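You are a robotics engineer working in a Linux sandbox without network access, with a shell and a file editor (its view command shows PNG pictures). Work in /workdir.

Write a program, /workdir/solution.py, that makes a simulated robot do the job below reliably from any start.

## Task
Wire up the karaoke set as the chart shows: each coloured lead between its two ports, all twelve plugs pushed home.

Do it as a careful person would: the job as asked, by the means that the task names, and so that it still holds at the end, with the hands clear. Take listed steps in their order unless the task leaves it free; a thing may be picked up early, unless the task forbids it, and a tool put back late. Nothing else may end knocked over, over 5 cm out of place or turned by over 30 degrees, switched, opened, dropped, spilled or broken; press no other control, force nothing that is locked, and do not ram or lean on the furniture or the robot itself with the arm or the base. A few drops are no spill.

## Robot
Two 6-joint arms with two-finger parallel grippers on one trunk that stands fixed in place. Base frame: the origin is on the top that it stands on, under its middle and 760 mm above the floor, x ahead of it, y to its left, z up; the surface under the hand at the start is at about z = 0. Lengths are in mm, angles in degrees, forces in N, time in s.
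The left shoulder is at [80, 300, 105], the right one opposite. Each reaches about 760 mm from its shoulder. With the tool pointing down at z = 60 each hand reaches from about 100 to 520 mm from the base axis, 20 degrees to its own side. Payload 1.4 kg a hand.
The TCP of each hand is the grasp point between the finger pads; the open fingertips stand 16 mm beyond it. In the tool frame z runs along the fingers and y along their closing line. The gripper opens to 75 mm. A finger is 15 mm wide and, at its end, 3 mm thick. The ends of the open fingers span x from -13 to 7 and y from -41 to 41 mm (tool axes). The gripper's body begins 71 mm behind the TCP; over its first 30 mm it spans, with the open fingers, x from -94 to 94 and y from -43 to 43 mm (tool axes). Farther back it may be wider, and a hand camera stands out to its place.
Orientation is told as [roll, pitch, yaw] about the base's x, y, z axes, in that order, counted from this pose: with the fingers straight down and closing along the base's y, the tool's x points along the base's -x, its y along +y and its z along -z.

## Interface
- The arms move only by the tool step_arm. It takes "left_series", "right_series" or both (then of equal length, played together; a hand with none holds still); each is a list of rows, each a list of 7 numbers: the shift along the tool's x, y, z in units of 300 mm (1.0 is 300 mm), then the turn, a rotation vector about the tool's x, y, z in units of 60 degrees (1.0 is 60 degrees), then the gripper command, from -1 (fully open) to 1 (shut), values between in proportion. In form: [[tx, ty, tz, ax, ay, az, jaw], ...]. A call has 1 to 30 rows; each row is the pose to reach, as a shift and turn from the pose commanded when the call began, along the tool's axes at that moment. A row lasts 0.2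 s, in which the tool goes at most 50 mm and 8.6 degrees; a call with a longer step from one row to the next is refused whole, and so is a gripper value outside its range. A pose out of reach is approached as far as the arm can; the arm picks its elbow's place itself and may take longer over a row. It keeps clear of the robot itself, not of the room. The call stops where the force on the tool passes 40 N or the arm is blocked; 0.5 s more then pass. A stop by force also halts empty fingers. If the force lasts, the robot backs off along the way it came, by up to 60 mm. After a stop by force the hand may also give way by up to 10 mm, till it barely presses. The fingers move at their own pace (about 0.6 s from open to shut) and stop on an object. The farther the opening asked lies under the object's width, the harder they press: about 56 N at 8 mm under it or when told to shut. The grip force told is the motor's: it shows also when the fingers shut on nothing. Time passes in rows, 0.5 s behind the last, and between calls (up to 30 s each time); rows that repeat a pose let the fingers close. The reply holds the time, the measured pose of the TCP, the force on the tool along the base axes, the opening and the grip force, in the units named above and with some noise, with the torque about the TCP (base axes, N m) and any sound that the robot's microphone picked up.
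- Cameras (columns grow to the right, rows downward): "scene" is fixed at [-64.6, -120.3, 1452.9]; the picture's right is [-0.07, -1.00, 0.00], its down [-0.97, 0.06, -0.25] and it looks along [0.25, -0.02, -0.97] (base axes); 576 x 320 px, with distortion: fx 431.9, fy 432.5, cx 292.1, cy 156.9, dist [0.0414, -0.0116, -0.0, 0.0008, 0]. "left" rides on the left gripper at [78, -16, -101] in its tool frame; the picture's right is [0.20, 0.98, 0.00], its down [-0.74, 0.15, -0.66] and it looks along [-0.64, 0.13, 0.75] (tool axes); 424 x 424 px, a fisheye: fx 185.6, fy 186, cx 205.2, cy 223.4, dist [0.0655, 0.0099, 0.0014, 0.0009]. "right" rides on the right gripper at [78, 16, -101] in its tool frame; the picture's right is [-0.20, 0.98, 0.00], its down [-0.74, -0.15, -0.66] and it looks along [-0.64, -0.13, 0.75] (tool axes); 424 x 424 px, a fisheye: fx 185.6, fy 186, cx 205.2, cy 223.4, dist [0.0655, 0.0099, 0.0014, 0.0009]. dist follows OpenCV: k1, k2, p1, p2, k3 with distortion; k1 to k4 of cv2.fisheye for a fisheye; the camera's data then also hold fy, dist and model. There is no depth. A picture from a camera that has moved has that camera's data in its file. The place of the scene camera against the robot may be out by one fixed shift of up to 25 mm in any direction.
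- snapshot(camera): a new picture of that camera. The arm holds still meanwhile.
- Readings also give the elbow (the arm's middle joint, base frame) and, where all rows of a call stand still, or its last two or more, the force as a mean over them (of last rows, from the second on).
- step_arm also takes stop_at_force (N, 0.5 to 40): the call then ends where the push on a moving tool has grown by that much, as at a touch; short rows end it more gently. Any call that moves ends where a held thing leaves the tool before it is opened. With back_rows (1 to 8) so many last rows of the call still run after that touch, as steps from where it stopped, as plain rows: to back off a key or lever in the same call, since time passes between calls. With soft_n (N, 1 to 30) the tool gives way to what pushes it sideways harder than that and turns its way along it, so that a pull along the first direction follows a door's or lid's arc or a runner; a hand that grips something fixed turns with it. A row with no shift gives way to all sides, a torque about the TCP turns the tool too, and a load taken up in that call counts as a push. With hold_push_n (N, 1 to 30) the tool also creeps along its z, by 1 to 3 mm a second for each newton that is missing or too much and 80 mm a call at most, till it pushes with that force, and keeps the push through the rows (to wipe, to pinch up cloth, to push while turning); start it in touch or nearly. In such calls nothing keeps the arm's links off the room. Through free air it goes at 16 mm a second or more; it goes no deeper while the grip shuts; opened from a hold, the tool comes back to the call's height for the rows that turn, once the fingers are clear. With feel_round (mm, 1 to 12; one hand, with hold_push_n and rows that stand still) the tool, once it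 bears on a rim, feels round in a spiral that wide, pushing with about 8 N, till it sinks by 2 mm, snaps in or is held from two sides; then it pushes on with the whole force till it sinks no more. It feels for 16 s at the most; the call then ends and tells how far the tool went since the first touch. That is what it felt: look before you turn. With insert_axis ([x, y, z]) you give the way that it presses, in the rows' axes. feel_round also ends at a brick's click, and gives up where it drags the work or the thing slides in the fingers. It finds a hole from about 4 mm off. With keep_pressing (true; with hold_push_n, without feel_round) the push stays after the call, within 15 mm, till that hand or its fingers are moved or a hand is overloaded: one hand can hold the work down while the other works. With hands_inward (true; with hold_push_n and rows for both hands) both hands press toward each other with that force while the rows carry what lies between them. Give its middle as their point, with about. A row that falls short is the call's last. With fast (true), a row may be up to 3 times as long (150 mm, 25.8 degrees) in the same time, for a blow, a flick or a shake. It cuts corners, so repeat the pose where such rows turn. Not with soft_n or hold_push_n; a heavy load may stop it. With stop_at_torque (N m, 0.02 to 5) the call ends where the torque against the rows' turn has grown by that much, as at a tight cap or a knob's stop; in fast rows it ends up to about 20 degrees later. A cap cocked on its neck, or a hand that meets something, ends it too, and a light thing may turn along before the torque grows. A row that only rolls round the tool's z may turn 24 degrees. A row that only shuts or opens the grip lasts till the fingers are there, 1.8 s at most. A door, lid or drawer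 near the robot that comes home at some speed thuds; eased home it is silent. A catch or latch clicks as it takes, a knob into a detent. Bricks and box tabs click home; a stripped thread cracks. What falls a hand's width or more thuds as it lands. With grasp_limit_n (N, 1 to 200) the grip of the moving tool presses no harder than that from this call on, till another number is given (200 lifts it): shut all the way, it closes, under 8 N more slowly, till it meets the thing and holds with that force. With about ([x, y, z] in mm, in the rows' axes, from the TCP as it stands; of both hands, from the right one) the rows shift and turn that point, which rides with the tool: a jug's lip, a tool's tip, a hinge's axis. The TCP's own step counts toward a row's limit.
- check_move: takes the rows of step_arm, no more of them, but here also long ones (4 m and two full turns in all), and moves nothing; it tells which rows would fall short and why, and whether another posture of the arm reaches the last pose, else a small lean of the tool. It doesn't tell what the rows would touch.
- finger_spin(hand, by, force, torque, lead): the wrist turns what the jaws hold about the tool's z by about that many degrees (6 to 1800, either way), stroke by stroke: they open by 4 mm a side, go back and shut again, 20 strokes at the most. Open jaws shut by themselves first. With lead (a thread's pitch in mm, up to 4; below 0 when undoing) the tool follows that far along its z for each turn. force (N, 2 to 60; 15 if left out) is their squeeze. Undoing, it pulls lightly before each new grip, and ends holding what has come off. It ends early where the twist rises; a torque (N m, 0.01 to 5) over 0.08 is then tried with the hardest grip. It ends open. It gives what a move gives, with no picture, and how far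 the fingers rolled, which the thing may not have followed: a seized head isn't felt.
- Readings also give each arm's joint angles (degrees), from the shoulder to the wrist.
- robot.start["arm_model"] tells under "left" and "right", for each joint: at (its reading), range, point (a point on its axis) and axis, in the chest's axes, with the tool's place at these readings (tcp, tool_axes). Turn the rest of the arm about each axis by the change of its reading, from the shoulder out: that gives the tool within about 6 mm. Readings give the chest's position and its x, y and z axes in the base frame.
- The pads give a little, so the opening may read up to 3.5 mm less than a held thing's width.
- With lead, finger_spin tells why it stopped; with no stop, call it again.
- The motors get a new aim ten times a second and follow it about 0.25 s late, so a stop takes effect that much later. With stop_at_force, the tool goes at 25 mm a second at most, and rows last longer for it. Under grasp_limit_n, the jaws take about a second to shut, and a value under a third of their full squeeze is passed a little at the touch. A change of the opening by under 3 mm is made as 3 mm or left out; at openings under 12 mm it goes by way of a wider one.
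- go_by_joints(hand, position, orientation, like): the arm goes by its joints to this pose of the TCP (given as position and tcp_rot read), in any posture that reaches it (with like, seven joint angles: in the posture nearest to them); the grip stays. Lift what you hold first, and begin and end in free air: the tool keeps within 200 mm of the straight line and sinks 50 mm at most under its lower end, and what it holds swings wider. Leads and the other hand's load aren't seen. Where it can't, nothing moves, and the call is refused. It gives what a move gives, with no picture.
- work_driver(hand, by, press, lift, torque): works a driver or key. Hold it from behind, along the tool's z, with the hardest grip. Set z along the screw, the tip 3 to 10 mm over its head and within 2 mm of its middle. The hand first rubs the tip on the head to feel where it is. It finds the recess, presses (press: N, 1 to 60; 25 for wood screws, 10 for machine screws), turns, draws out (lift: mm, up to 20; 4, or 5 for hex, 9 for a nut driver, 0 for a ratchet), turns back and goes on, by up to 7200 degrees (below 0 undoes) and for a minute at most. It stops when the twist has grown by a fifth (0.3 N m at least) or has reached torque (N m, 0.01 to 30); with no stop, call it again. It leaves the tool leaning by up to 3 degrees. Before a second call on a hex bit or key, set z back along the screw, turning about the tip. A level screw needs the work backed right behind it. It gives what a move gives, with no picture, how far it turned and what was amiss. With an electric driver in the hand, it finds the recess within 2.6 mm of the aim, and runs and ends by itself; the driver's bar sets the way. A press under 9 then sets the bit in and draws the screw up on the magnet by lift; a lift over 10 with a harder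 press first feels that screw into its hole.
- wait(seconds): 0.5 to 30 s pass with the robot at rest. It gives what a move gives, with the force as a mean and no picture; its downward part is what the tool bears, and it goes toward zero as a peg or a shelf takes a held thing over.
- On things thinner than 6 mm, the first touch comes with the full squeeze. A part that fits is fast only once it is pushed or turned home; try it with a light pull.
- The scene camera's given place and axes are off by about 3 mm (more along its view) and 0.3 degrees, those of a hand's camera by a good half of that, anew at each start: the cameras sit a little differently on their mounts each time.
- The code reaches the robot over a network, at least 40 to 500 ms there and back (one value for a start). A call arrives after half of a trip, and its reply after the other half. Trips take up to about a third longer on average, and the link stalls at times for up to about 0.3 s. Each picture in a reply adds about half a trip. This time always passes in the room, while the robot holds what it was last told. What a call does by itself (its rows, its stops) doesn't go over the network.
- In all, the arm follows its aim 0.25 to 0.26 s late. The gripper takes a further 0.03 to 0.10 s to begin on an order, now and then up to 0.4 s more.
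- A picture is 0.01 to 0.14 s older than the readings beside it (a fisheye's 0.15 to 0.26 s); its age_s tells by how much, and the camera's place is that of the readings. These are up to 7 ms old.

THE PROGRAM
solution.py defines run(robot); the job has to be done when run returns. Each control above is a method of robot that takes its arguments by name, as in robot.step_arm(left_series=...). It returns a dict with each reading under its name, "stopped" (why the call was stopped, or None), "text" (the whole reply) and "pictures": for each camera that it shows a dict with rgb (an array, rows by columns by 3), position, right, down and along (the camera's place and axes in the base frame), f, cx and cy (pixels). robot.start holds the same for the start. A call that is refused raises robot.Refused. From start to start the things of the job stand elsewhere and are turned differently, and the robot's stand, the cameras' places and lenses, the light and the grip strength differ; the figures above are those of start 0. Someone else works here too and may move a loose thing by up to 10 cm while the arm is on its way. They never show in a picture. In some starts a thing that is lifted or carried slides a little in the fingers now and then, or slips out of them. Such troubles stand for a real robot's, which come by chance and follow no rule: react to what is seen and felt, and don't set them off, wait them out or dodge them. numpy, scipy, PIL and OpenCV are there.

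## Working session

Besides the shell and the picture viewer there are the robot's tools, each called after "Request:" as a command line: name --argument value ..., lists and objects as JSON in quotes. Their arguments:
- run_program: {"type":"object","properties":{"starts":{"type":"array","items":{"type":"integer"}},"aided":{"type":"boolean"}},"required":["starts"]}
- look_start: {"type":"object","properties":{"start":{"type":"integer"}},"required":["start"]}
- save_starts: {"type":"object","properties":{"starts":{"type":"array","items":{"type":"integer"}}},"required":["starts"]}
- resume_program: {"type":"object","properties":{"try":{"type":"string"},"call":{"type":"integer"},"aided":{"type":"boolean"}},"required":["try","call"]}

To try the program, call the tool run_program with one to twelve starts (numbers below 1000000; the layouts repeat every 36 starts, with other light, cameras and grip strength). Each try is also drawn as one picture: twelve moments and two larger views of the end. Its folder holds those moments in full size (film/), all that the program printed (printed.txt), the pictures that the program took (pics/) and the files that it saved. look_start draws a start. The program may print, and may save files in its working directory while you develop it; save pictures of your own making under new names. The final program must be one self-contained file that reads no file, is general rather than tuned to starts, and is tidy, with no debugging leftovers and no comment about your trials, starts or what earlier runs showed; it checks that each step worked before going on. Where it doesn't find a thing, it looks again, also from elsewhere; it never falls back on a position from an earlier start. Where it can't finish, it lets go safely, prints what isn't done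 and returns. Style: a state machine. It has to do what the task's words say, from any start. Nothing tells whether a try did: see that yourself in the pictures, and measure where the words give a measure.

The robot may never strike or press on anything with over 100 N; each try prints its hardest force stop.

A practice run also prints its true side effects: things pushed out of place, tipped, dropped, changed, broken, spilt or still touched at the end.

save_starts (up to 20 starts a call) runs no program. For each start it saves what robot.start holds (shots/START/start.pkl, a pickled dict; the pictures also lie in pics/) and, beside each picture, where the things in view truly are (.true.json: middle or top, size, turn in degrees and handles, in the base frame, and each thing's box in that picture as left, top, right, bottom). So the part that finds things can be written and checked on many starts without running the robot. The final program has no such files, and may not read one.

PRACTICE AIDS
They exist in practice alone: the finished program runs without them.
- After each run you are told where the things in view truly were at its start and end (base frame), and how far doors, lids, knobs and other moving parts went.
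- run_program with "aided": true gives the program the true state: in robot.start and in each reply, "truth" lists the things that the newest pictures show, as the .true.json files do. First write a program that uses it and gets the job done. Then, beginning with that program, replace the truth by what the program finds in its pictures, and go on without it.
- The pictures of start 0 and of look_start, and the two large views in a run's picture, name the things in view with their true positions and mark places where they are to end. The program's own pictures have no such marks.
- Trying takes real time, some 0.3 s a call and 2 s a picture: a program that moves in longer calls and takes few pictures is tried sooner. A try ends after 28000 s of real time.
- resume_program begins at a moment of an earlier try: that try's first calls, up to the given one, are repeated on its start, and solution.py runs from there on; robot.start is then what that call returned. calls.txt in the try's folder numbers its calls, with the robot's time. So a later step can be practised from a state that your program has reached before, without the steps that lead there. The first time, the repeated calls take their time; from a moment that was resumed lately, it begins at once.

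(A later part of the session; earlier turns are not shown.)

```bash
cd /workdir && sed -n 1,330p src/70_job.py
```

```text
# ---------------------------------------------------------------- the job

# Each lead's port on the mixer, then its other box and its port there.
CHART = {"blue": ("OUT L", "LEFT", "IN"), "yellow": ("MIC 1", "MICS", "A"), "green": ("MIC 2", "MICS", "B"),
         "purple": ("MUSIC L", "MUSIC", "L"), "red": ("MUSIC R", "MUSIC", "R"), "orange": ("OUT R", "RIGHT", "IN")}
PLUGGING_TILTS = (46, 42, 39)  # how far the hand leans back over the cord
# Ways to fit before a port, the best first: the hand's clearance, its twist to either side and the most that it leans aside.
FITS = [(4, 15, 20), (4, 10, 20), (4, 10, 35), (1, 10, 35), (1, 5, 35), (-3, 5, 35), (-8, 5, 35)]
AMPLE_FIT = (7, 10, 20)
SHIFTING_GRASPS = [(tilt, behind) for behind in (0, 7, 13, -7) for tilt in (20, 0, 10, 33, 46, -15, -30)]
PLUGGING_GRASP = 8.0  # how far behind the middle of its body a plug is held to be plugged in
LEAST_PUSH, FIRST_PUSH, MOST_PUSH = 4.0, 6.0, 10.0  # a box slides under 6 to 15 N
MOST_MISS = 9.0  # how far off its port a pin that sits in the hole can seem to be
OPEN = 25.0  # an opening that passes over a plug's body
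HOVER, STANDOFF = 45.0, 14.0
TOUCH = 5.0  # how far under the table top the fingertips aim, so as to rest on it
SEARCH = [(0, 0), (0, 0), (0, 1.6), (0, -1.6), (1.4, 0), (-1.4, 0), (0, 3.2), (0, -3.2)]  # aside and up from a port
MOST_SHIFT, MOST_SWING = 40.0, 23.0  # how far a box may be pushed and turned to make room
MOST_SLIDE = 44.0  # how far from its place it may get while plugs are pushed in
HOME_GAP = 4.0  # the widest gap that a picture may show at a plug that is home
MOST_TURNS, MOST_NUDGES = 10, 12


class Socket:
    """A port and how far its plug has got. The gap is that between panel and plug, None while the port is empty."""

    def __init__(self, colour, box, label):
        self.colour, self.box, self.label = colour, box, label
        self.gap, self.home, self.checked = None, False, False
        self.turns = self.troubles = self.misses = 0
        self.spots = []  # where its plug has been laid on the way

    def __str__(self):
        return f"the {self.colour} plug for {self.box.name} {self.label}"

    @property
    def port(self):
        return self.box.port(self.label)

    @property
    def way(self):
        return heading(self.box.yaw)

    @property
    def left(self):
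        return heading(self.box.yaw + 90)

    def plug_at(self, gap):
        return Plug(self.colour, [*(self.port - (gap + BODY_LENGTH / 2) * self.way), 0, self.box.yaw])

    def measure(self, view):
        """Reads the gap off a picture that the box was tracked in. Tells whether the picture settles it."""
        trials = [self.plug_at(gap) for gap in np.arange(0, self.plug_at(0).pin + 1, 2)]
        plug = max(trials, key=lambda trial: trial.likeness(view))
        if trials[0].sample(view, view.hidden, [-30, -16, 0, 16], [0]).any():
            return False
        if plug.likeness(view) < 0.25:
            self.gap, self.home = None, False
            return True
        ridge = [plug.middle + plug.radius * UP + aside * self.left for aside in (-1.5, 0, 1.5)]
        front, sharpness = plug.colour_end(view, ridge, self.way, np.arange(6, 26, 0.25))
        if sharpness < 0.08:
            return False
        gap = (self.port - plug.middle) @ self.way - front
        self.home &= gap < HOME_GAP
        self.gap = 0.0 if self.home else max(gap, 0.0)
        return True


class Wiring:
    """The state machine. Each state is a method that returns the next one."""

    def __init__(self, robot):
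        self.robot, self.arms = robot, [Arm(robot, "left"), Arm(robot, "right")]
        self.boxes, self.first_seen, self.sockets, self.loose = {}, {}, [], []
        self.surveys = self.searches = self.nudges = 0
        self.arm = self.socket = self.plug = self.held = None  # what is in work
        self.sweep = self.spot = None  # another cord's move that the plug first has to give way to, and where it is to lie
        self.tilt = self.roll = self.swing = self.behind = 0  # how it is held and twisted
        self.touch = 0.0  # how deep behind the panel its tip seemed to be when it was set on

    def run(self):
        state = self.survey
        while state:
            try:
                state = state()
            except (Trouble, self.robot.Refused) as trouble:
                print(f"While at '{state.__name__}': {trouble}")
                state = {self.recover: self.finish, self.finish: None}.get(state, self.recover)

    # ---- states that look and decide

    def survey(self):
        """Looks along the row with both hands, finds the boxes and the plugs and calibrates the arms."""
        self.surveys += 1
        views, sightings = [], []

        def look_from(arm, y):
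            yaw = (0, 15, -15)[self.surveys % 3 - 1]
            for x, z, tilt in ((290, 200, 44), (280, 140, 18))[:1 if y < 0 else 2]:
                arm.move((np.array([x, y * arm.outward, z]), tool_axes(tilt, yaw)))
                views.append(arm.look())
                sightings.extend((views[-1], box) for box in find_boxes(views[-1], list(PANELS)))

        for arm in self.arms:
            arm.move(self.parking(arm))
            arm.grip(OPEN)
        for arm in self.arms:
            for y in (300, 130, -20):
                look_from(arm, y)
            arm.move(self.parking(arm))
        middles = [box.pose[1] for _, box in sightings if box.name == "MIXER"]
        for arm, y in product(self.arms, (450, 600)):
            if not middles or y < np.median(middles) * arm.outward + 500:
                look_from(arm, y)
        missing = set(PANELS) - {box.name for _, box in sightings}
        if missing:
            print("Not found:", ", ".join(sorted(missing)))
            return self.survey if self.surveys < 3 else self.finish
        self.boxes = calibrate(self.arms, sightings)
        self.first_seen = {name: Block.of_box(box) for name, box in self.boxes.items()}
        self.sockets = [Socket(colour, self.boxes[name], label) for colour, (on_mixer, other, on_other) in CHART.items()
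                        for name, label in (("MIXER", on_mixer), (other, on_other))]
        for view in views:
            view.shift(*view.arm.chain.forward(view.joints)[:2])
            self.note_plugs(view)
        return self.choose

    def choose(self):
        """Picks the next plug. Those for the mixer lie closest together and have to cross, so they come first."""
        self.sweep = self.spot = None
        waiting = [socket for socket in self.sockets if not socket.home and socket.turns < MOST_TURNS]
        started = [socket for socket in waiting if socket.gap is not None]
        pairs = {socket: plug for socket, plug in self.pairs().items() if socket in waiting}
        if started:
            return self.take_on(started[0], None, self.verify)
        if len(pairs) == len(waiting):
            self.searches = 0
        elif self.searches < (2 if pairs else 5):
            return self.search
        if not pairs:
            unchecked = [socket for socket in self.sockets if socket.home and not socket.checked]
            return self.take_on(unchecked[0], None, self.verify) if unchecked else self.finish
        for socket in pairs:
            if self.nudges < MOST_NUDGES and self.stroke_for(socket.box) and not self.stances_at(socket, FITS[:2]):
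                self.socket = socket
                self.use(self.arm_for(socket))
                return self.make_room
        blockers = {socket: self.blockers(socket, pairs) for socket in pairs}

        def rank(socket):
            off_centre = abs(socket.port[1] - self.boxes["MIXER"].pose[1])
            outer = socket.box.name != "MIXER"
            return socket.troubles, outer, bool(blockers[socket]), off_centre if outer else -off_centre

        socket = min(pairs, key=rank)
        if blockers[socket]:
            self.sweep = pairs[socket], socket.plug_at(0), PLUG_SPACING * len(blockers[socket])
            socket = blockers[socket][-1]
        return self.take_on(socket, pairs[socket], self.locate)

    def search(self):
        """Looks over the table in front of the row until every loose plug is known."""
        self.searches += 1
        pairs = self.pairs()
        ports = [socket.port[1] for socket in self.sockets if socket.gap is None and socket not in pairs]
        places = np.linspace(self.boxes["RIGHT"].pose[1] - 120, self.boxes["LEFT"].pose[1] + 120, 7 + self.searches)
        for y in sorted(places, key=lambda y: abs(y - ports[0])):
            if len(self.loose) < sum(socket.gap is None for socket in self.sockets):
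                self.use(self.arms[int(y < 0)])
                self.look_down_on(np.array([280 + 55 * (self.searches % 2), y, 0]))
        return self.choose

    def make_room(self):
        """Turns a box that stands half behind its neighbour, by pushing one end of its front, until the hand fits."""
        arm, socket, box = self.arm, self.socket, self.socket.box
        self.nudges += 1
        self.look_at_port()
        stroke = self.stroke_for(box)
        if not stroke or self.nudges > MOST_NUDGES or self.stances_at(socket, [AMPLE_FIT]):
            return self.choose
        blocker = min(self.others(box), key=lambda other: Block.of_box(other).distance(socket.plug_at(30).middle[None]))
        side = math.copysign(1, (blocker.pose[:3] - box.pose[:3]) @ socket.left)
        axes = tool_axes(52, side * max(side * box.yaw, 5))
        course, fingertips = heading(box.yaw - 20 * side), axes @ [-1, 0, 18]

        def place(beyond):
            return box.place([side * (box.panel.half_width - 14), 8]) + beyond * course

        arm.grip(0)
        self.travel((place(-20) - fingertips + 15 * UP, axes))
        self.track_box(arm.look())
        arm.move((place(-3) - fingertips, axes), exact=True)
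        force, correction = 3.0, np.zeros(3)
        for share in (0.2, 0.3, 0.4, 0.5, 0.6, 0.7, 0.8, 0.9, 1, 1):
            goal = place(share * stroke)
            arm.press([(goal + correction - fingertips, axes)], force * socket.way, goal, wiggle=True)
            lack = goal - fingertips - arm.position
            force = np.clip(force + 0.15 * lack @ socket.way, 0, 14)
            correction += 0.5 * (lack - (lack @ socket.way) * socket.way)
        arm.move((place(-20) - fingertips, axes), (place(-20) - fingertips + 15 * UP, axes))
        box.pose += [*(0.7 * stroke * heading(box.yaw - 45 * side)), 0, 0, side * stroke / 2.7]
        return self.make_room

    def locate(self):
        """Finds the plug anew from above and settles how to hold it: to plug it in, or first to lay it elsewhere."""
        view = self.look_down_on(self.plug.middle)
        expected, self.plug = self.plug, self.pairs().get(self.socket)
        if self.plug is expected and not (expected.track(view, 8) and expected.likeness(view) > 0.4):
            self.loose.remove(expected)
            return self.choose
        if self.plug is None or np.linalg.norm(self.plug.middle - expected.middle) > 60:
            return self.choose
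        self.behind = PLUGGING_GRASP
        for self.tilt, self.roll, self.swing in [] if self.sweep else self.fitting_stances():
            if self.can_grasp(self.plug, self.tilt, self.behind):
                return self.pick
        self.spot, self.tilt, self.behind = self.plan_shift(view)
        self.socket.spots.append(self.spot.middle)
        return self.pick

    def verify(self):
        """Looks at a port from above to see how far its plug is in, and at the plugs beside it."""
        socket = self.socket
        socket.checked = True
        for aside in (0, 35, -35):
            view = self.look_at_port(aside)
            if socket.measure(view):
                break
        for other in self.sockets:
            if other.home and not other.checked and other.box is socket.box and np.linalg.norm(other.port - socket.port) < 70:
                other.checked = other.measure(view)
        if socket.gap is None:
            raise Trouble(f"{socket} is not in its port")
        return self.choose if socket.home or socket.turns >= MOST_TURNS else self.regrip

    # ---- states that handle a plug

    def pick(self):
        arm, plug, tilt = self.arm, self.plug, self.tilt

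        def pose(height):
            return raised(grasp_pose(plug, tilt, self.behind), height)

        self.travel(pose(HOVER))
        view = arm.look()
        plug.covariance = plug.covariance + np.diag([0, 0, 1.5, 5, 0]) ** 2
        if not plug.track(view, 8) and plug.likeness(view) < 0.2:
            raise Trouble(f"{self.socket} is no longer where it was")
        if plug.dip > 1 and self.can_grasp(plug, tilt - plug.dip, self.behind):
            tilt -= plug.dip
        arm.move(pose(15), exact=True)
        plug.track(arm.look(), 4)
        arm.move(pose(-TOUCH), pace=4)
        self.loose.remove(plug)
        self.take_hold(plug)
        arm.move(pose(12))
        return self.lay_down if self.spot else self.carry

    def lay_down(self):
        """Lays the held plug on the table, at the spot chosen for it or else where it came from."""
        spot = self.spot or self.plug
        pose = grasp_pose(spot, self.tilt, self.behind)
        self.travel(raised(pose, HOVER))
        self.arm.move(raised(pose, -TOUCH / 2), pace=7)
        self.let_go()
        self.loose.append(spot)
        return self.choose

    def carry(self):
        """Brings the plug before its port, making sure on the way that the box still stands there."""
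        (x, y, _), axes = self.plugging_pose(STANDOFF + 45)
        viewpoints = [(np.array([max(x, LANE - 5), y + aside, 130]), axes) for aside in (0, 50, -50)]
        box = self.socket.box
        if len(box.panel.ports) > 1 and np.linalg.norm(self.socket.port - self.plug.middle) < 200 and abs(self.plug.yaw - box.yaw) < 35:
            viewpoints.insert(0, raised((self.arm.position, self.arm.axes), 30))
        self.find_box(viewpoints)
        self.check_hold()
        self.travel(raised(self.plugging_pose(STANDOFF), 20))
        self.sight()
        return self.enter

    def enter(self):
        """Lines the pin up with the port by sight and sets it on with a light push."""
        arm, socket = self.arm, self.socket
        aside, up = SEARCH[socket.misses % len(SEARCH)]
        offset = aside * socket.left + up * UP
        for gap in (8, 5, 5):
            arm.move(self.plugging_pose(gap, offset), exact=True)
            self.sight()
            if gap < 8 and np.linalg.norm(self.miss() + offset) < 1.5:
                break
        arm.move(self.plugging_pose(-2.5, offset), pace=8, exact=True)
        for force in (2, 3.5):
            self.sight()
            self.touch = max(self.depth(), 1)
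            arm.press([self.plugging_pose(-self.touch, offset)], force * socket.way, self.tip(), wiggle=True)
        return self.push

    def regrip(self):
        """Takes hold again of a plug that is only part of the way in."""
        arm, socket = self.arm, self.socket
        socket.turns += 1
        self.tilt, self.roll, self.swing = self.fitting_stances()[0]

        def pose(height):
            plug = socket.plug_at(socket.gap)
            return raised(rolled(grasp_pose(plug, self.tilt, PLUGGING_GRASP), plug, self.roll), height)

        self.travel(pose(32), exact=True)
        for height in (16, 1):
            self.track_box(arm.look())
            arm.move(pose(height), exact=True)
        self.take_hold(socket.plug_at(socket.gap))
        self.sight()
        return self.push

    def push(self):
        """Pushes the plug home while twisting it to and fro, which takes less force than would slide the box."""
        arm, socket, way = self.arm, self.socket, self.socket.way
        regripped, snaps, force = socket.gap is not None, arm.snaps, FIRST_PUSH
        line, depths, stands = self.tip(), [self.depth()], [socket.port @ way]
        leeway = np.clip(MOST_SLIDE - self.strayed(socket.box)[0], 4, 12)
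        while len(depths) < 20 and depths[-1] < self.held.pin + 6:
            self.twist(line + ((self.tip() - line) @ way + 1) * way, force)
            if arm.snaps > snaps:
                self.twist(self.tip() + way, min(force, FIRST_PUSH))
                socket.gap, socket.home = 0.0, True
                break
            self.check_hold()
```

```bash
cd /workdir && sed -n '331,$p' src/70_job.py
```

```text
            self.track_box(arm.look())
            depths.append(self.depth())
            stands.append(socket.port @ way)
            if np.linalg.norm(self.miss()) > MOST_MISS:
                return self.back_off
            if socket.gap is None and depths[-1] < self.touch + 5:
                if len(depths) > 3:
                    break
                continue
            socket.gap = max(self.held.pin - depths[-1], 0)
            stuck = len(depths) > 4 and depths[-1] < depths[-4] + 1
            if stands[-1] > stands[0] + leeway or (stuck and force == MOST_PUSH):
                socket.home = stuck and regripped and socket.gap < 1
                break
            stalls, slides = depths[-1] < depths[-2] + 1.2, stands[-1] > stands[-2] + 1.5
            force = np.clip(force + stalls - slides, LEAST_PUSH, MOST_PUSH)
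        if socket.gap is None:
            return self.back_off
        self.let_go()
        return self.verify

    def back_off(self):
        """Takes a pin that seems to have missed its hole back for another try."""
        self.socket.misses += 1
        if self.socket.misses % 4 == 0:
            raise Trouble(f"{self.socket} did not find its hole")
        if not self.draw_back():
            return self.push
        self.held.sightings = 0
        self.sight()
        return self.enter

    def recover(self):
        """Frees the hand after a step that failed, laying down what it holds."""
        arm, socket = self.arm, self.socket
        if socket is None:
            return self.survey if self.surveys < 3 else self.finish
        socket.troubles += 1
        if self.held and socket.gap is None and arm.opening > self.held.radius:
            try:
                if np.linalg.norm(self.miss()) > 15 or self.depth() < -STANDOFF / 2 or self.draw_back():
                    return self.lay_down()
            except Trouble as trouble:
                print(f"While laying a plug down: {trouble}")
        self.let_go()
        return self.choose

    def finish(self):
        for socket in self.sockets:
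            if not socket.home:
                print(f"Not done: {socket} is {'not plugged in' if socket.gap is None else 'not pushed home'}.")
        if not self.sockets:
            print("Not done: no lead is plugged in.")
        if self.arm:
            self.let_go()
            self.travel(self.parking(self.arm))

    # ---- what is where

    def note_plugs(self, view):
        """Brings the list of loose plugs up to date with a picture."""
        found = find_plugs(view)
        loose = []
        for colour in COLOURS:
            seated = [socket.plug_at(socket.gap).middle - view.eye for socket in self.sockets
                      if socket.colour == colour and socket.gap is not None]
            new = [plug for plug in found if plug.colour == colour and all(
                np.linalg.norm(np.cross(unit(plug.middle - view.eye), sight)) > 15 for sight in seated)]
            old = [plug for plug in self.loose if plug.colour == colour and not self.is_gone(plug, view)
                   and all(np.linalg.norm(plug.middle - other.middle) > 20 for other in new)]
            old.sort(key=lambda plug: -np.linalg.norm(plug.middle - view.eye))
            loose += (new + old)[:2 - len(seated)]
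        self.loose = loose

    @staticmethod
    def is_gone(plug, view):
        near = np.linalg.norm(plug.middle - view.eye) < 300
        return near and not plug.sample(view, view.hidden, [-30, 0, 30], [0]).any() and not np.any(
            plug.sample(view, view.colour, [-8, 0, 8], [-6, 0, 6]) == plug.label)

    def note_box(self, box, view, least_shift=0.0):
        """Looks for a box in a picture, at its old place first, and notes where it stands. Tells whether it shows."""
        seen = fit_box(Box(box.name, box.pose, box.yaw), view, self.others(box))
        if seen is None or (np.linalg.norm(seen.pose[:2] - box.pose[:2]) > 10 and max(seen.share, seen.title_likeness(view)) < 0.75):
            seen = next(iter(find_boxes(view, [box.name])), None)
        if seen is None or np.linalg.norm(seen.pose[:2] - box.pose[:2]) > 130:
            return False
        if np.linalg.norm(seen.pose[:2] - box.pose[:2]) >= least_shift:
            vars(box).update(vars(seen))
        return True

    def track_box(self, view):
        """Follows the box in work from close by. Tells whether it shows."""
        box = self.socket.box
        if box.track(view, 4, self.others(box)):
            return True
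        box.covariance = box.covariance + np.diag([3.0, 3, 3, 1, 1, 4]) ** 2
        return any(box.track(view, reach, self.others(box)) for reach in (4, 16))

    def others(self, box):
        return [other for other in self.boxes.values() if other is not box]

    def pairs(self):
        """The loose plug for each empty socket, matched from left to right."""
        pairs = {}
        for colour in COLOURS:
            plugs = sorted((plug for plug in self.loose if plug.colour == colour), key=lambda plug: plug.middle[1])
            empty = sorted((socket for socket in self.sockets if socket.colour == colour and socket.gap is None),
                           key=lambda socket: socket.port[1])
            if len(plugs) < len(empty):
                empty = [min(empty, key=lambda socket: np.linalg.norm(socket.port - plug.middle)) for plug in plugs]
            pairs.update(zip(empty, plugs))
        return pairs

    def blocks(self, socket):
        """What a hand has to keep clear of while it works for a socket."""
        return [Block.of_box(box) for box in self.boxes.values()] + [
            Block.of_plug(other.plug_at(other.gap)) for other in self.sockets if other.gap is not None and other is not socket]

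    # ---- planning

    def take_on(self, socket, plug, state):
        self.socket, self.plug = socket, plug
        socket.turns += 1
        self.use(self.arm_for(socket, plug))
        return state

    def arm_for(self, socket, plug=None):
        y = (socket.port - 300 * socket.way)[1] + (plug.middle[1] if plug else 0)
        return self.arms[int(y < 0)]

    def strayed(self, box):
        """How far a box has been shifted and turned since it was first seen."""
        first, now = self.first_seen[box.name], Block.of_box(box)
        return np.linalg.norm(now.middle - first.middle), np.linalg.norm(turn_of(now.axes @ first.axes.T))

    def stroke_for(self, box):
        """How far one end of a box may be pushed next, so that it stays near where it stood; 0 if not at all."""
        shift, swing = self.strayed(box)
        stroke = min(24, 1.6 * (MOST_SHIFT - shift), 2.6 * (MOST_SWING - swing))
        return stroke if stroke > 6 else 0

    def stances_at(self, socket, fits=FITS):
        """The tilts at which the hand fits before a port, each with the least roll and the twist, by the first fit that leaves any."""
        arm, plug, blocks = self.arm_for(socket), socket.plug_at(0), self.blocks(socket) + [TABLE]

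        @cache
        def room(tilt, roll, opening, gap):
            poses = [rolled(grasp_pose(at, tilt, PLUGGING_GRASP), at, roll) for at in (plug, socket.plug_at(gap))]
            return clearance(hand_shape(arm, opening), poses, blocks)

        stances = {}
        for margin, swing, most_roll in fits:
            for roll, tilt in product(sorted(range(-most_roll, most_roll + 1, 5), key=abs), PLUGGING_TILTS):
                if tilt not in stances and room(tilt, roll, OPEN, plug.pin + STANDOFF) > margin and all(
                        room(tilt, end, 2 * plug.radius, plug.pin - 5) > margin for end in (roll - swing, roll + swing)):
                    stances[tilt] = tilt, roll, swing
            if stances:
                break
        return list(stances.values())

    def fitting_stances(self):
        stances = self.stances_at(self.socket)
        if not stances:
            raise Trouble(f"the hand has no room to push {self.socket} in")
        return stances

    @staticmethod
    def blockers(socket, pairs):
        """The sockets whose plugs have to give way before a cord can be drawn to a port, the nearest first."""
        plug = pairs[socket]
        others = sorted((other for other in pairs if other is not socket and len(other.spots) < 2),
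                        key=lambda other: np.linalg.norm(pairs[other].middle - plug.middle))
        row = []
        for other in others:
            if intrusion(pairs[other], plug, socket.plug_at(0), CORD_MARGIN + 0.9 * PLUG_SPACING * len(row)):
                row.append(other)
        return row

    def can_grasp(self, plug, tilt, behind):
        pose = grasp_pose(plug, tilt, behind)
        poses = [raised(pose, height) for height in (HOVER, HOVER / 2, 0)]
        return clearance(hand_shape(self.arm, OPEN), poses, self.blocks(self.socket)) > 4 and self.arm.can_take(*poses)

    def plan_shift(self, view):
        """A bare spot for the plug, clear of the other cords' way, from which it can be plugged in, and a grasp to move it by."""
        plug, socket, blocks = self.plug, self.socket, self.blocks(self.socket)
        others = {other: loose for other, loose in self.pairs().items() if other is not socket}
        mate = next(other for other in self.sockets if other.colour == socket.colour and other is not socket)
        far_end = others[mate].middle if mate in others else mate.port
        leash = max(np.linalg.norm(far_end - end) for end in (plug.middle, socket.port)) + 30

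        def cost(spot):
            in_the_way = intrusion(spot, *self.sweep) if self.sweep else 0
            crossed = sum(intrusion(loose, plug, spot) > 0 or (loose.middle[1] < plug.middle[1]) != (loose.middle[1] < spot.middle[1])
                          for loose in others.values())
            tried = sum(np.linalg.norm(spot.middle - before) < 40 for before in socket.spots)
            return (np.linalg.norm(spot.middle - plug.middle) + 1.1 * np.linalg.norm(spot.middle - socket.port)
                    + 6 * in_the_way + 400 * crossed + 120 * tried + 2500 * clutter(view, spot, (-40, 40), 24))

        spots = [Plug(plug.colour, [x, plug.middle[1] + dy, plug.radius, 0, 0])
                 for x, dy in product(range(250, 391, 15), range(-180, 181, 12))]
        spots = [spot for spot in spots if np.linalg.norm(spot.middle - far_end) < leash
                 and min(block.distance(np.array([spot.middle, spot.tip])) for block in blocks) > 22]
        grasps = list(islice((grasp for grasp in SHIFTING_GRASPS if self.can_grasp(plug, *grasp)), 3))
        for spot in sorted(spots, key=cost)[:120] if grasps else []:
            sprung = (Plug(plug.colour, [*spot.middle, 0, yaw]) for yaw in (0, 25, -25))
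            if all(self.can_grasp(lying, PLUGGING_TILTS[0], PLUGGING_GRASP + 8) for lying in sprung):
                for grasp in grasps:
                    if self.can_grasp(spot, *grasp):
                        return spot, *grasp
        raise Trouble(f"no way to lay {socket} elsewhere")

    def plugging_pose(self, gap, offset=0.0):
        """The tool's pose that holds the pin's tip so far before the port."""
        return self.held.tool_pose(self.socket.port + offset - gap * self.socket.way, self.socket.way, self.roll)

    @staticmethod
    def parking(arm):
        return np.array([290, 300 * arm.outward, 200]), tool_axes(44, 0)

    # ---- moving and sensing

    def use(self, arm):
        if self.arm not in (None, arm):
            self.travel(self.parking(self.arm))
        self.arm = arm

    def travel(self, *goals, exact=False):
        """Takes the working hand to the first of some poses that it can reach, clear of the boxes and the trunk."""
        arm, blocks = self.arm, self.blocks(self.socket)
        shape = hand_shape(arm, arm.opening, self.held)
        for allowed, goal in product((0, -4), goals):
            for way in routes((arm.position, arm.axes), goal):
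                if route_margin(shape, way, blocks) >= allowed and arm.can_follow(*way[1:]):
                    return arm.move(*way[1:], exact=exact)
        raise Trouble(f"no clear way for the {arm.side} hand to {np.round(goals[0][0])}")

    def look_down_on(self, place):
        self.travel(*[(np.array([np.clip(place[0] - 5, 270, 330), place[1], z]), tool_axes(tilt, 0))
                      for z, tilt in ((135, 10), (120, 22), (115, 34))])
        view = self.arm.look()
        for box in self.boxes.values():
            if box.is_in_plain_view(view):
                self.note_box(box, view, least_shift=10)
        self.note_plugs(view)
        return view

    def look_at_port(self, aside=0):
        socket = self.socket
        self.arm.grip(OPEN)
        x, y, _ = socket.port - 60 * socket.way + aside * socket.left
        return self.find_box([(np.array([max(x - back, 285), y + further, 115]), tool_axes(tilt, socket.box.yaw))
                              for back, further, tilt in ((0, 0, 25), (0, 60, 25), (0, -60, 25), (60, 0, 36))])

    def find_box(self, viewpoints):
        """Looks from one pose after another until the box in work shows. Returns that picture."""
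        for tried in range(len(viewpoints)):
            self.travel(*viewpoints[tried:])
            view = self.arm.look()
            if self.note_box(self.socket.box, view):
                return view
        raise Trouble(f"{self.socket.box.name} is not in sight")

    def take_hold(self, plug):
        self.arm.grip(0)
        self.held = HeldPlug(plug, self.arm.position, self.arm.axes, self.arm.grip_middle)
        for socket in self.sockets:
            socket.checked = False
        self.check_hold()

    def twist(self, tip, force):
        """Turns the held plug to and fro about its axis, its tip at a place and under a push."""
        way, sides = self.socket.way, [0, *[1, -1] * (45 // self.swing), 0]
        self.arm.press([self.held.tool_pose(tip, way, self.roll + self.swing * side) for side in sides], force * way, tip)

    def draw_back(self):
        """Draws the pin gently away from the panel. Tells whether it came; if not, it sits in its hole."""
        socket = self.socket
        line = self.tip() - self.depth() * socket.way
        for _ in range(2):
            self.twist(line - STANDOFF * socket.way, 0)
            self.track_box(self.arm.look())
            if self.depth() < -STANDOFF / 2:
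                socket.gap = None
                return True
        socket.gap = np.clip(self.held.pin - self.depth(), 0, self.held.pin)
        return False

    def let_go(self):
        arm = self.arm
        if self.held:
            arm.move((arm.position, arm.axes))
        arm.grip(OPEN)
        self.held = None
        if arm.position[2] < 60:
            arm.move(raised((arm.position, arm.axes), 62 - arm.position[2]))

    def check_hold(self):
        if abs(self.arm.opening - (2 * self.held.radius - 1.3)) > 1.8:
            raise Trouble(f"the fingers do not hold {self.socket} by its body")

    def tip(self):
        return self.held.in_room(self.held.tip, self.arm.position, self.arm.axes)

    def depth(self):
        """How far behind the panel the pin's tip is."""
        return (self.tip() - self.socket.port) @ self.socket.way

    def miss(self):
        """The way along the panel from the pin's tip to the port."""
        return self.socket.port - self.tip() + self.depth() * self.socket.way

    def sight(self):
        """Takes a picture of the port and the held plug, and corrects the places of both.

        Other cords may cover the plug. Its last known place will do if it was seen lately or has been picked up anew."""
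        self.check_hold()
        for reach in (4, 6):
            view = self.arm.look()
            box_shows = self.track_box(view)
            if self.held.track(view, reach) and box_shows:
                self.arm.grip_middle = self.held.pose[1]
                return
        if not box_shows or not (self.held.sightings or self.socket.troubles):
            raise Trouble(f"{self.socket} and its port are not both in sight")


def run(robot):
    Wiring(robot).run()
```

```bash
cd /workdir && ls runs | tail -20 && cat dev.py && cat tt.sh ts.sh pu.sh build.sh && cat t40.py
```

```text
037_start29
038_start18
038_start29
039_start43
039_start65
040_start37
040_start39
040_start58
040_start79
041_start52
041_start62
041_start66
041_start94
042_start66
043_start66
044_start66
045_start102
045_start46
045_start53
045_start56


# ---- dev harness
import pickle, time, functools, traceback
np.set_printoptions(precision=1,suppress=True,linewidth=200)
LOG=[]; CALLS=[0]; TR=open('trace.txt','w')
def tr(*a): print('%4d'%CALLS[0],*a,file=TR,flush=True)
class Rec:
    def __init__(s,robot): s.r=robot; s.start=dict(robot.start); s.Refused=robot.Refused; s.keep('start',{},robot.start)
    def keep(s,n,k,o): LOG.append((n,k,{a:({c:{x:y for x,y in p.items() if x!='rgb'} for c,p in b.items()} if a=='pictures' else b) for a,b in o.items()}))
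    def __getattr__(s,n):
        def f(**k):
            try: o=getattr(s.r,n)(**k)
            except s.Refused as e: tr('REFUSED',n,e); raise
            CALLS[0]+=1; s.keep(n,k,o)
            if o.get('stopped') or o.get('heard') or 'out of reach' in o['text']: tr('   !',o.get('stopped'),o.get('heard'),[l[:160] for l in o['text'].split('\n') if 'reach' in l])
            return o
        return f
def wrap(cls,name,before=None,after=None):
    f=getattr(cls,name)
    @functools.wraps(f)
    def g(s,*a,**k):
        if before: before(s,*a,**k)
        try: o=f(s,*a,**k)
        except Trouble as e:
            if before: tr('   TROUBLE',e)
            raise
        if after: after(s,o,*a,**k)
        return o
    setattr(cls,name,g)
def snap_state(s):
    d={k:v for k,v in vars(s).items() if k not in('robot','survey')}; rs=[a.robot for a in s.arms]
    for a in s.arms: a.robot=None
    STATES.append((CALLS[0],pickle.loads(pickle.dumps(plain(d)))))
    for a,r in zip(s.arms,rs): a.robot=r
def plain(o,memo=None):
    memo={} if memo is None else memo
    if isinstance(o,(Arm,Chain,Box,Plug,Socket,Block)):
        if id(o) not in memo:
            memo[id(o)]=d={'__cls':type(o).__name__}; d.update({k:plain(v,memo) for k,v in vars(o).items() if k!='panel'})
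        return memo[id(o)]
    if isinstance(o,dict): return {k:plain(v,memo) for k,v in o.items()}
    if isinstance(o,(list,tuple)): return [plain(v,memo) for v in o]
    return o
def unplain(o,memo=None):
    memo={} if memo is None else memo
    if isinstance(o,dict) and '__cls' in o:
        if id(o) not in memo:
            memo[id(o)]=x=object.__new__(globals()[o['__cls']]); vars(x).update({k:unplain(v,memo) for k,v in o.items() if k!='__cls'})
            if isinstance(x,Box): x.panel=PANELS[x.name]
        return memo[id(o)]
    if isinstance(o,dict): return {k:unplain(v,memo) for k,v in o.items()}
    if isinstance(o,list): return [unplain(v,memo) for v in o]
    return o
STATES=[]
def boxes(s): return ' '.join('%s(%.0f,%.0f,%.1f)'%(n,*b.pose[[0,1,5]]) for n,b in sorted(s.boxes.items(),key=lambda k:-k[1].pose[1]))
def loose(s): return ' '.join('%s(%.0f,%.0f,%.0f)'%(p.colour[:2],*p.pose[[0,1,4]]) for p in sorted(s.loose,key=lambda p:-p.pose[1]))
def entering(name):
    def f(s):
        snap_state(s); STATES[-1]+=(name,)
        if name!='choose': tr(name.upper(),s.socket,s.arm and s.arm.side,*(('tilt',s.tilt,s.roll,s.swing,s.behind,s.plug.pose,'spot',s.spot and s.spot.pose[:2]) if name=='pick' else ()))
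    return f
for name in 'survey choose search make_room locate verify pick lay_down carry enter regrip push back_off recover finish'.split():
    wrap(Wiring,name,entering(name),(lambda s,o:tr(boxes(s),'\n    ',loose(s))) if name in('survey','finish','make_room','search') else None)
def force(s): return np.array([o for n,_,o in LOG if 'left_position' in o][-1][s.arm.side+'_wrist_force'])
def on_sight(s,_):
    w=s.socket.way; e=s.socket.port-s.tip(); tr('     gap %.1f side %.1f up %.1f'%(e@w,e@np.cross(UP,w),e[2]),getattr(s,'_F',''),'box',s.socket.box.pose[[0,1,2,5]],'' if s._tb else 'NOBOX','held',s.held.pose[1:],'' if OKS['h'] else 'NOHELD','f',force(s).round()); s._F=''
OKS={}
wrap(Wiring,'sight',None,on_sight)
wrap(Wiring,'track_box',None,lambda s,o,*a,**k:(setattr(s,'_tb',o),s.held and STATES and STATES[-1][2] in('push','back_off','recover') and tr('       seen %.1f miss %.1f'%(s.depth(),np.linalg.norm(s.miss())),s.socket.box.pose[[0,1,5]],o)))
wrap(HeldPlug,'track',None,lambda s,o,*a:OKS.update(h=o))
def on_press(a,o,poses,f,p,wiggle=False):
    s=JOB[0]
    if s.held: w=s.socket.way; e=s.socket.port-s.tip(); tr('     %s%.1f > %.1f side %.1f up %.1f'%('P' if wiggle else 'T',np.linalg.norm(f),e@w,e@np.cross(UP,w),e[2]),'f',force(s).round())
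    else: tr('     press %.1f'%np.linalg.norm(f),a.position,a.position-poses[0][0],'box',s.socket.box.pose[[0,1,5]],'f',force(s).round())
wrap(Arm,'press',None,on_press); JOB=[None]
wrap(Wiring,'take_hold',None,lambda s,o,p:tr('     hold',s.held.pose,s.arm.opening,'f',force(s).round()))
wrap(Plug,'colour_end',None,lambda s,o,v,st,way,steps:OKS.update(e=(s.middle+o[0]*way,o[1])))
wrap(Socket,'measure',lambda s,v:OKS.update(e=(s.port-99*s.way,0)),lambda s,o,v:tr('     measure',s.label,o,s.gap and round(s.gap,1),'seen %.1f sharp %.2f'%((s.port-OKS['e'][0])@s.way,OKS['e'][1]),s.home,s.box.pose[[0,1,5]]))
wrap(Wiring,'note_box',lambda s,b,*a,**k:setattr(s,'_bp',b.pose),lambda s,o,b,v,least_shift=0:(not o or np.linalg.norm(b.pose-s._bp)>5) and tr('     note',b.name,o,s._bp[[0,1,2,5]],b.pose))
def run(robot):
    r=Rec(robot); t=time.time()
    try:
        if RESUME:
            job=object.__new__(Wiring); call,d,name=[x for x in pickle.load(open(RESUME[0],'rb')) if x[0]==RESUME[1]][0]
            vars(job).update(unplain(d)); job.robot=r; CALLS[0]=call
            for a in job.arms: a.robot=r; a._read(robot.start) if a.side+'_position' in robot.start else None
            job.survey=getattr(job,name)
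        else: job=Wiring(r)
        JOB[0]=job; job.run()
    except Exception: tr(traceback.format_exc()); raise
    finally:
        tr('real time %.0f'%(time.time()-t)); pickle.dump(LOG,open('log.pkl','wb')); pickle.dump(STATES,open('states.pkl','wb'))
RESUME=None
#!/bin/bash
d=${1:-$(ls -d runs/* | tail -1)}; sed -e 's/ (the readings.*//' -e 's/the \([a-z]*\) plug for/\1/' -e 's/  */ /g' -e 's/\[ /[/g' -e 's/ \]/]/g' $d/trace.txt | cut -c1-200
#!/bin/bash
./tt.sh $1 | grep -vE "gap|CARRY|ENTER|T[0-9]|None snap|seen .* miss|P[23]\.|hold|PUSH|VERIFY|press|LOCATE|LAY_DOWN|measure.* True [0-9.]* seen -?[01]\..* True" | awk '/^ [a-z][a-z]\(/{if(n++)next} {print}' | cut -c1-190
#!/bin/bash
for r in "$@"; do echo $r; ./tt.sh $r | grep -E "PUSH| T[0-9]|seen .* miss|snap|BACK" | tr -d '[]' | awk '/PUSH/{printf "\n%s %s %s %s %s:", $1,$3,$4,$5,$6} /BACK/{printf " BACKOFF"} / T[0-9]/{printf " %s",$2; if(s){printf "=%s",-$4; s=0}} /seen/{printf "=%s(%.0f)",$3,$6} /snap/{printf " SNAP"; s=1}'; echo; done
#!/bin/bash
# build.sh [extra files...] : sol.py = the modules; solution.py = sol.py + extras
cd /workdir; cat src/*.py > sol.py; cat sol.py "$@" > solution.py
import re,sys,numpy as np
rows=[]
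for d in sys.argv[1:]:
    L=open(d+'/trace.txt').read().split('\n'); i=0
    for i,l in enumerate(L):
        if ' ENTER ' in l:
            seq=[]; k=i+1
            while k<len(L) and ' PUSH ' not in L[k] and 'RECOVER' not in L[k]:
                m=re.search(r'(gap|P[\d.]+ >) (\S+) side (\S+) up (\S+)',L[k])
                if m: seq.append((m[1][0],*map(float,m.groups()[1:])))
                k+=1
            if k>=len(L) or 'RECOVER' in L[k]: continue
            k+=1; res='?'; first=None
            while k<len(L):
                m=re.search(r'seen (\S+) miss',L[k])
                if m and first is None: first=float(m[1])
                if 'BACK_OFF' in L[k]: res='MISS'; break
                if 'VERIFY' in L[k] or 'RECOVER' in L[k]: res='ok'; break
                k+=1
            p=[n for n,s in enumerate(seq) if s[0]=='P']
            if len(p)<2: continue
            a,b=seq[p[0]-1],seq[p[0]+1]
            rows.append((np.hypot(b[2]-a[2],b[3]-a[3]),d[5:],l.split()[0],' '.join(l.split()[2:]),res,a[1:],b[1:],seq[p[1]][1:],first))
rows.sort(key=lambda r:-max(r[0],np.hypot(*r[6][1:])))
for r in rows:
    if r[4]!='ok' or max(r[0],np.hypot(*r[6][1:]))>1.9: print('%.1f'%r[0],'%.1f'%np.hypot(*r[6][1:]),*r[1:])
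print(len(rows))
```

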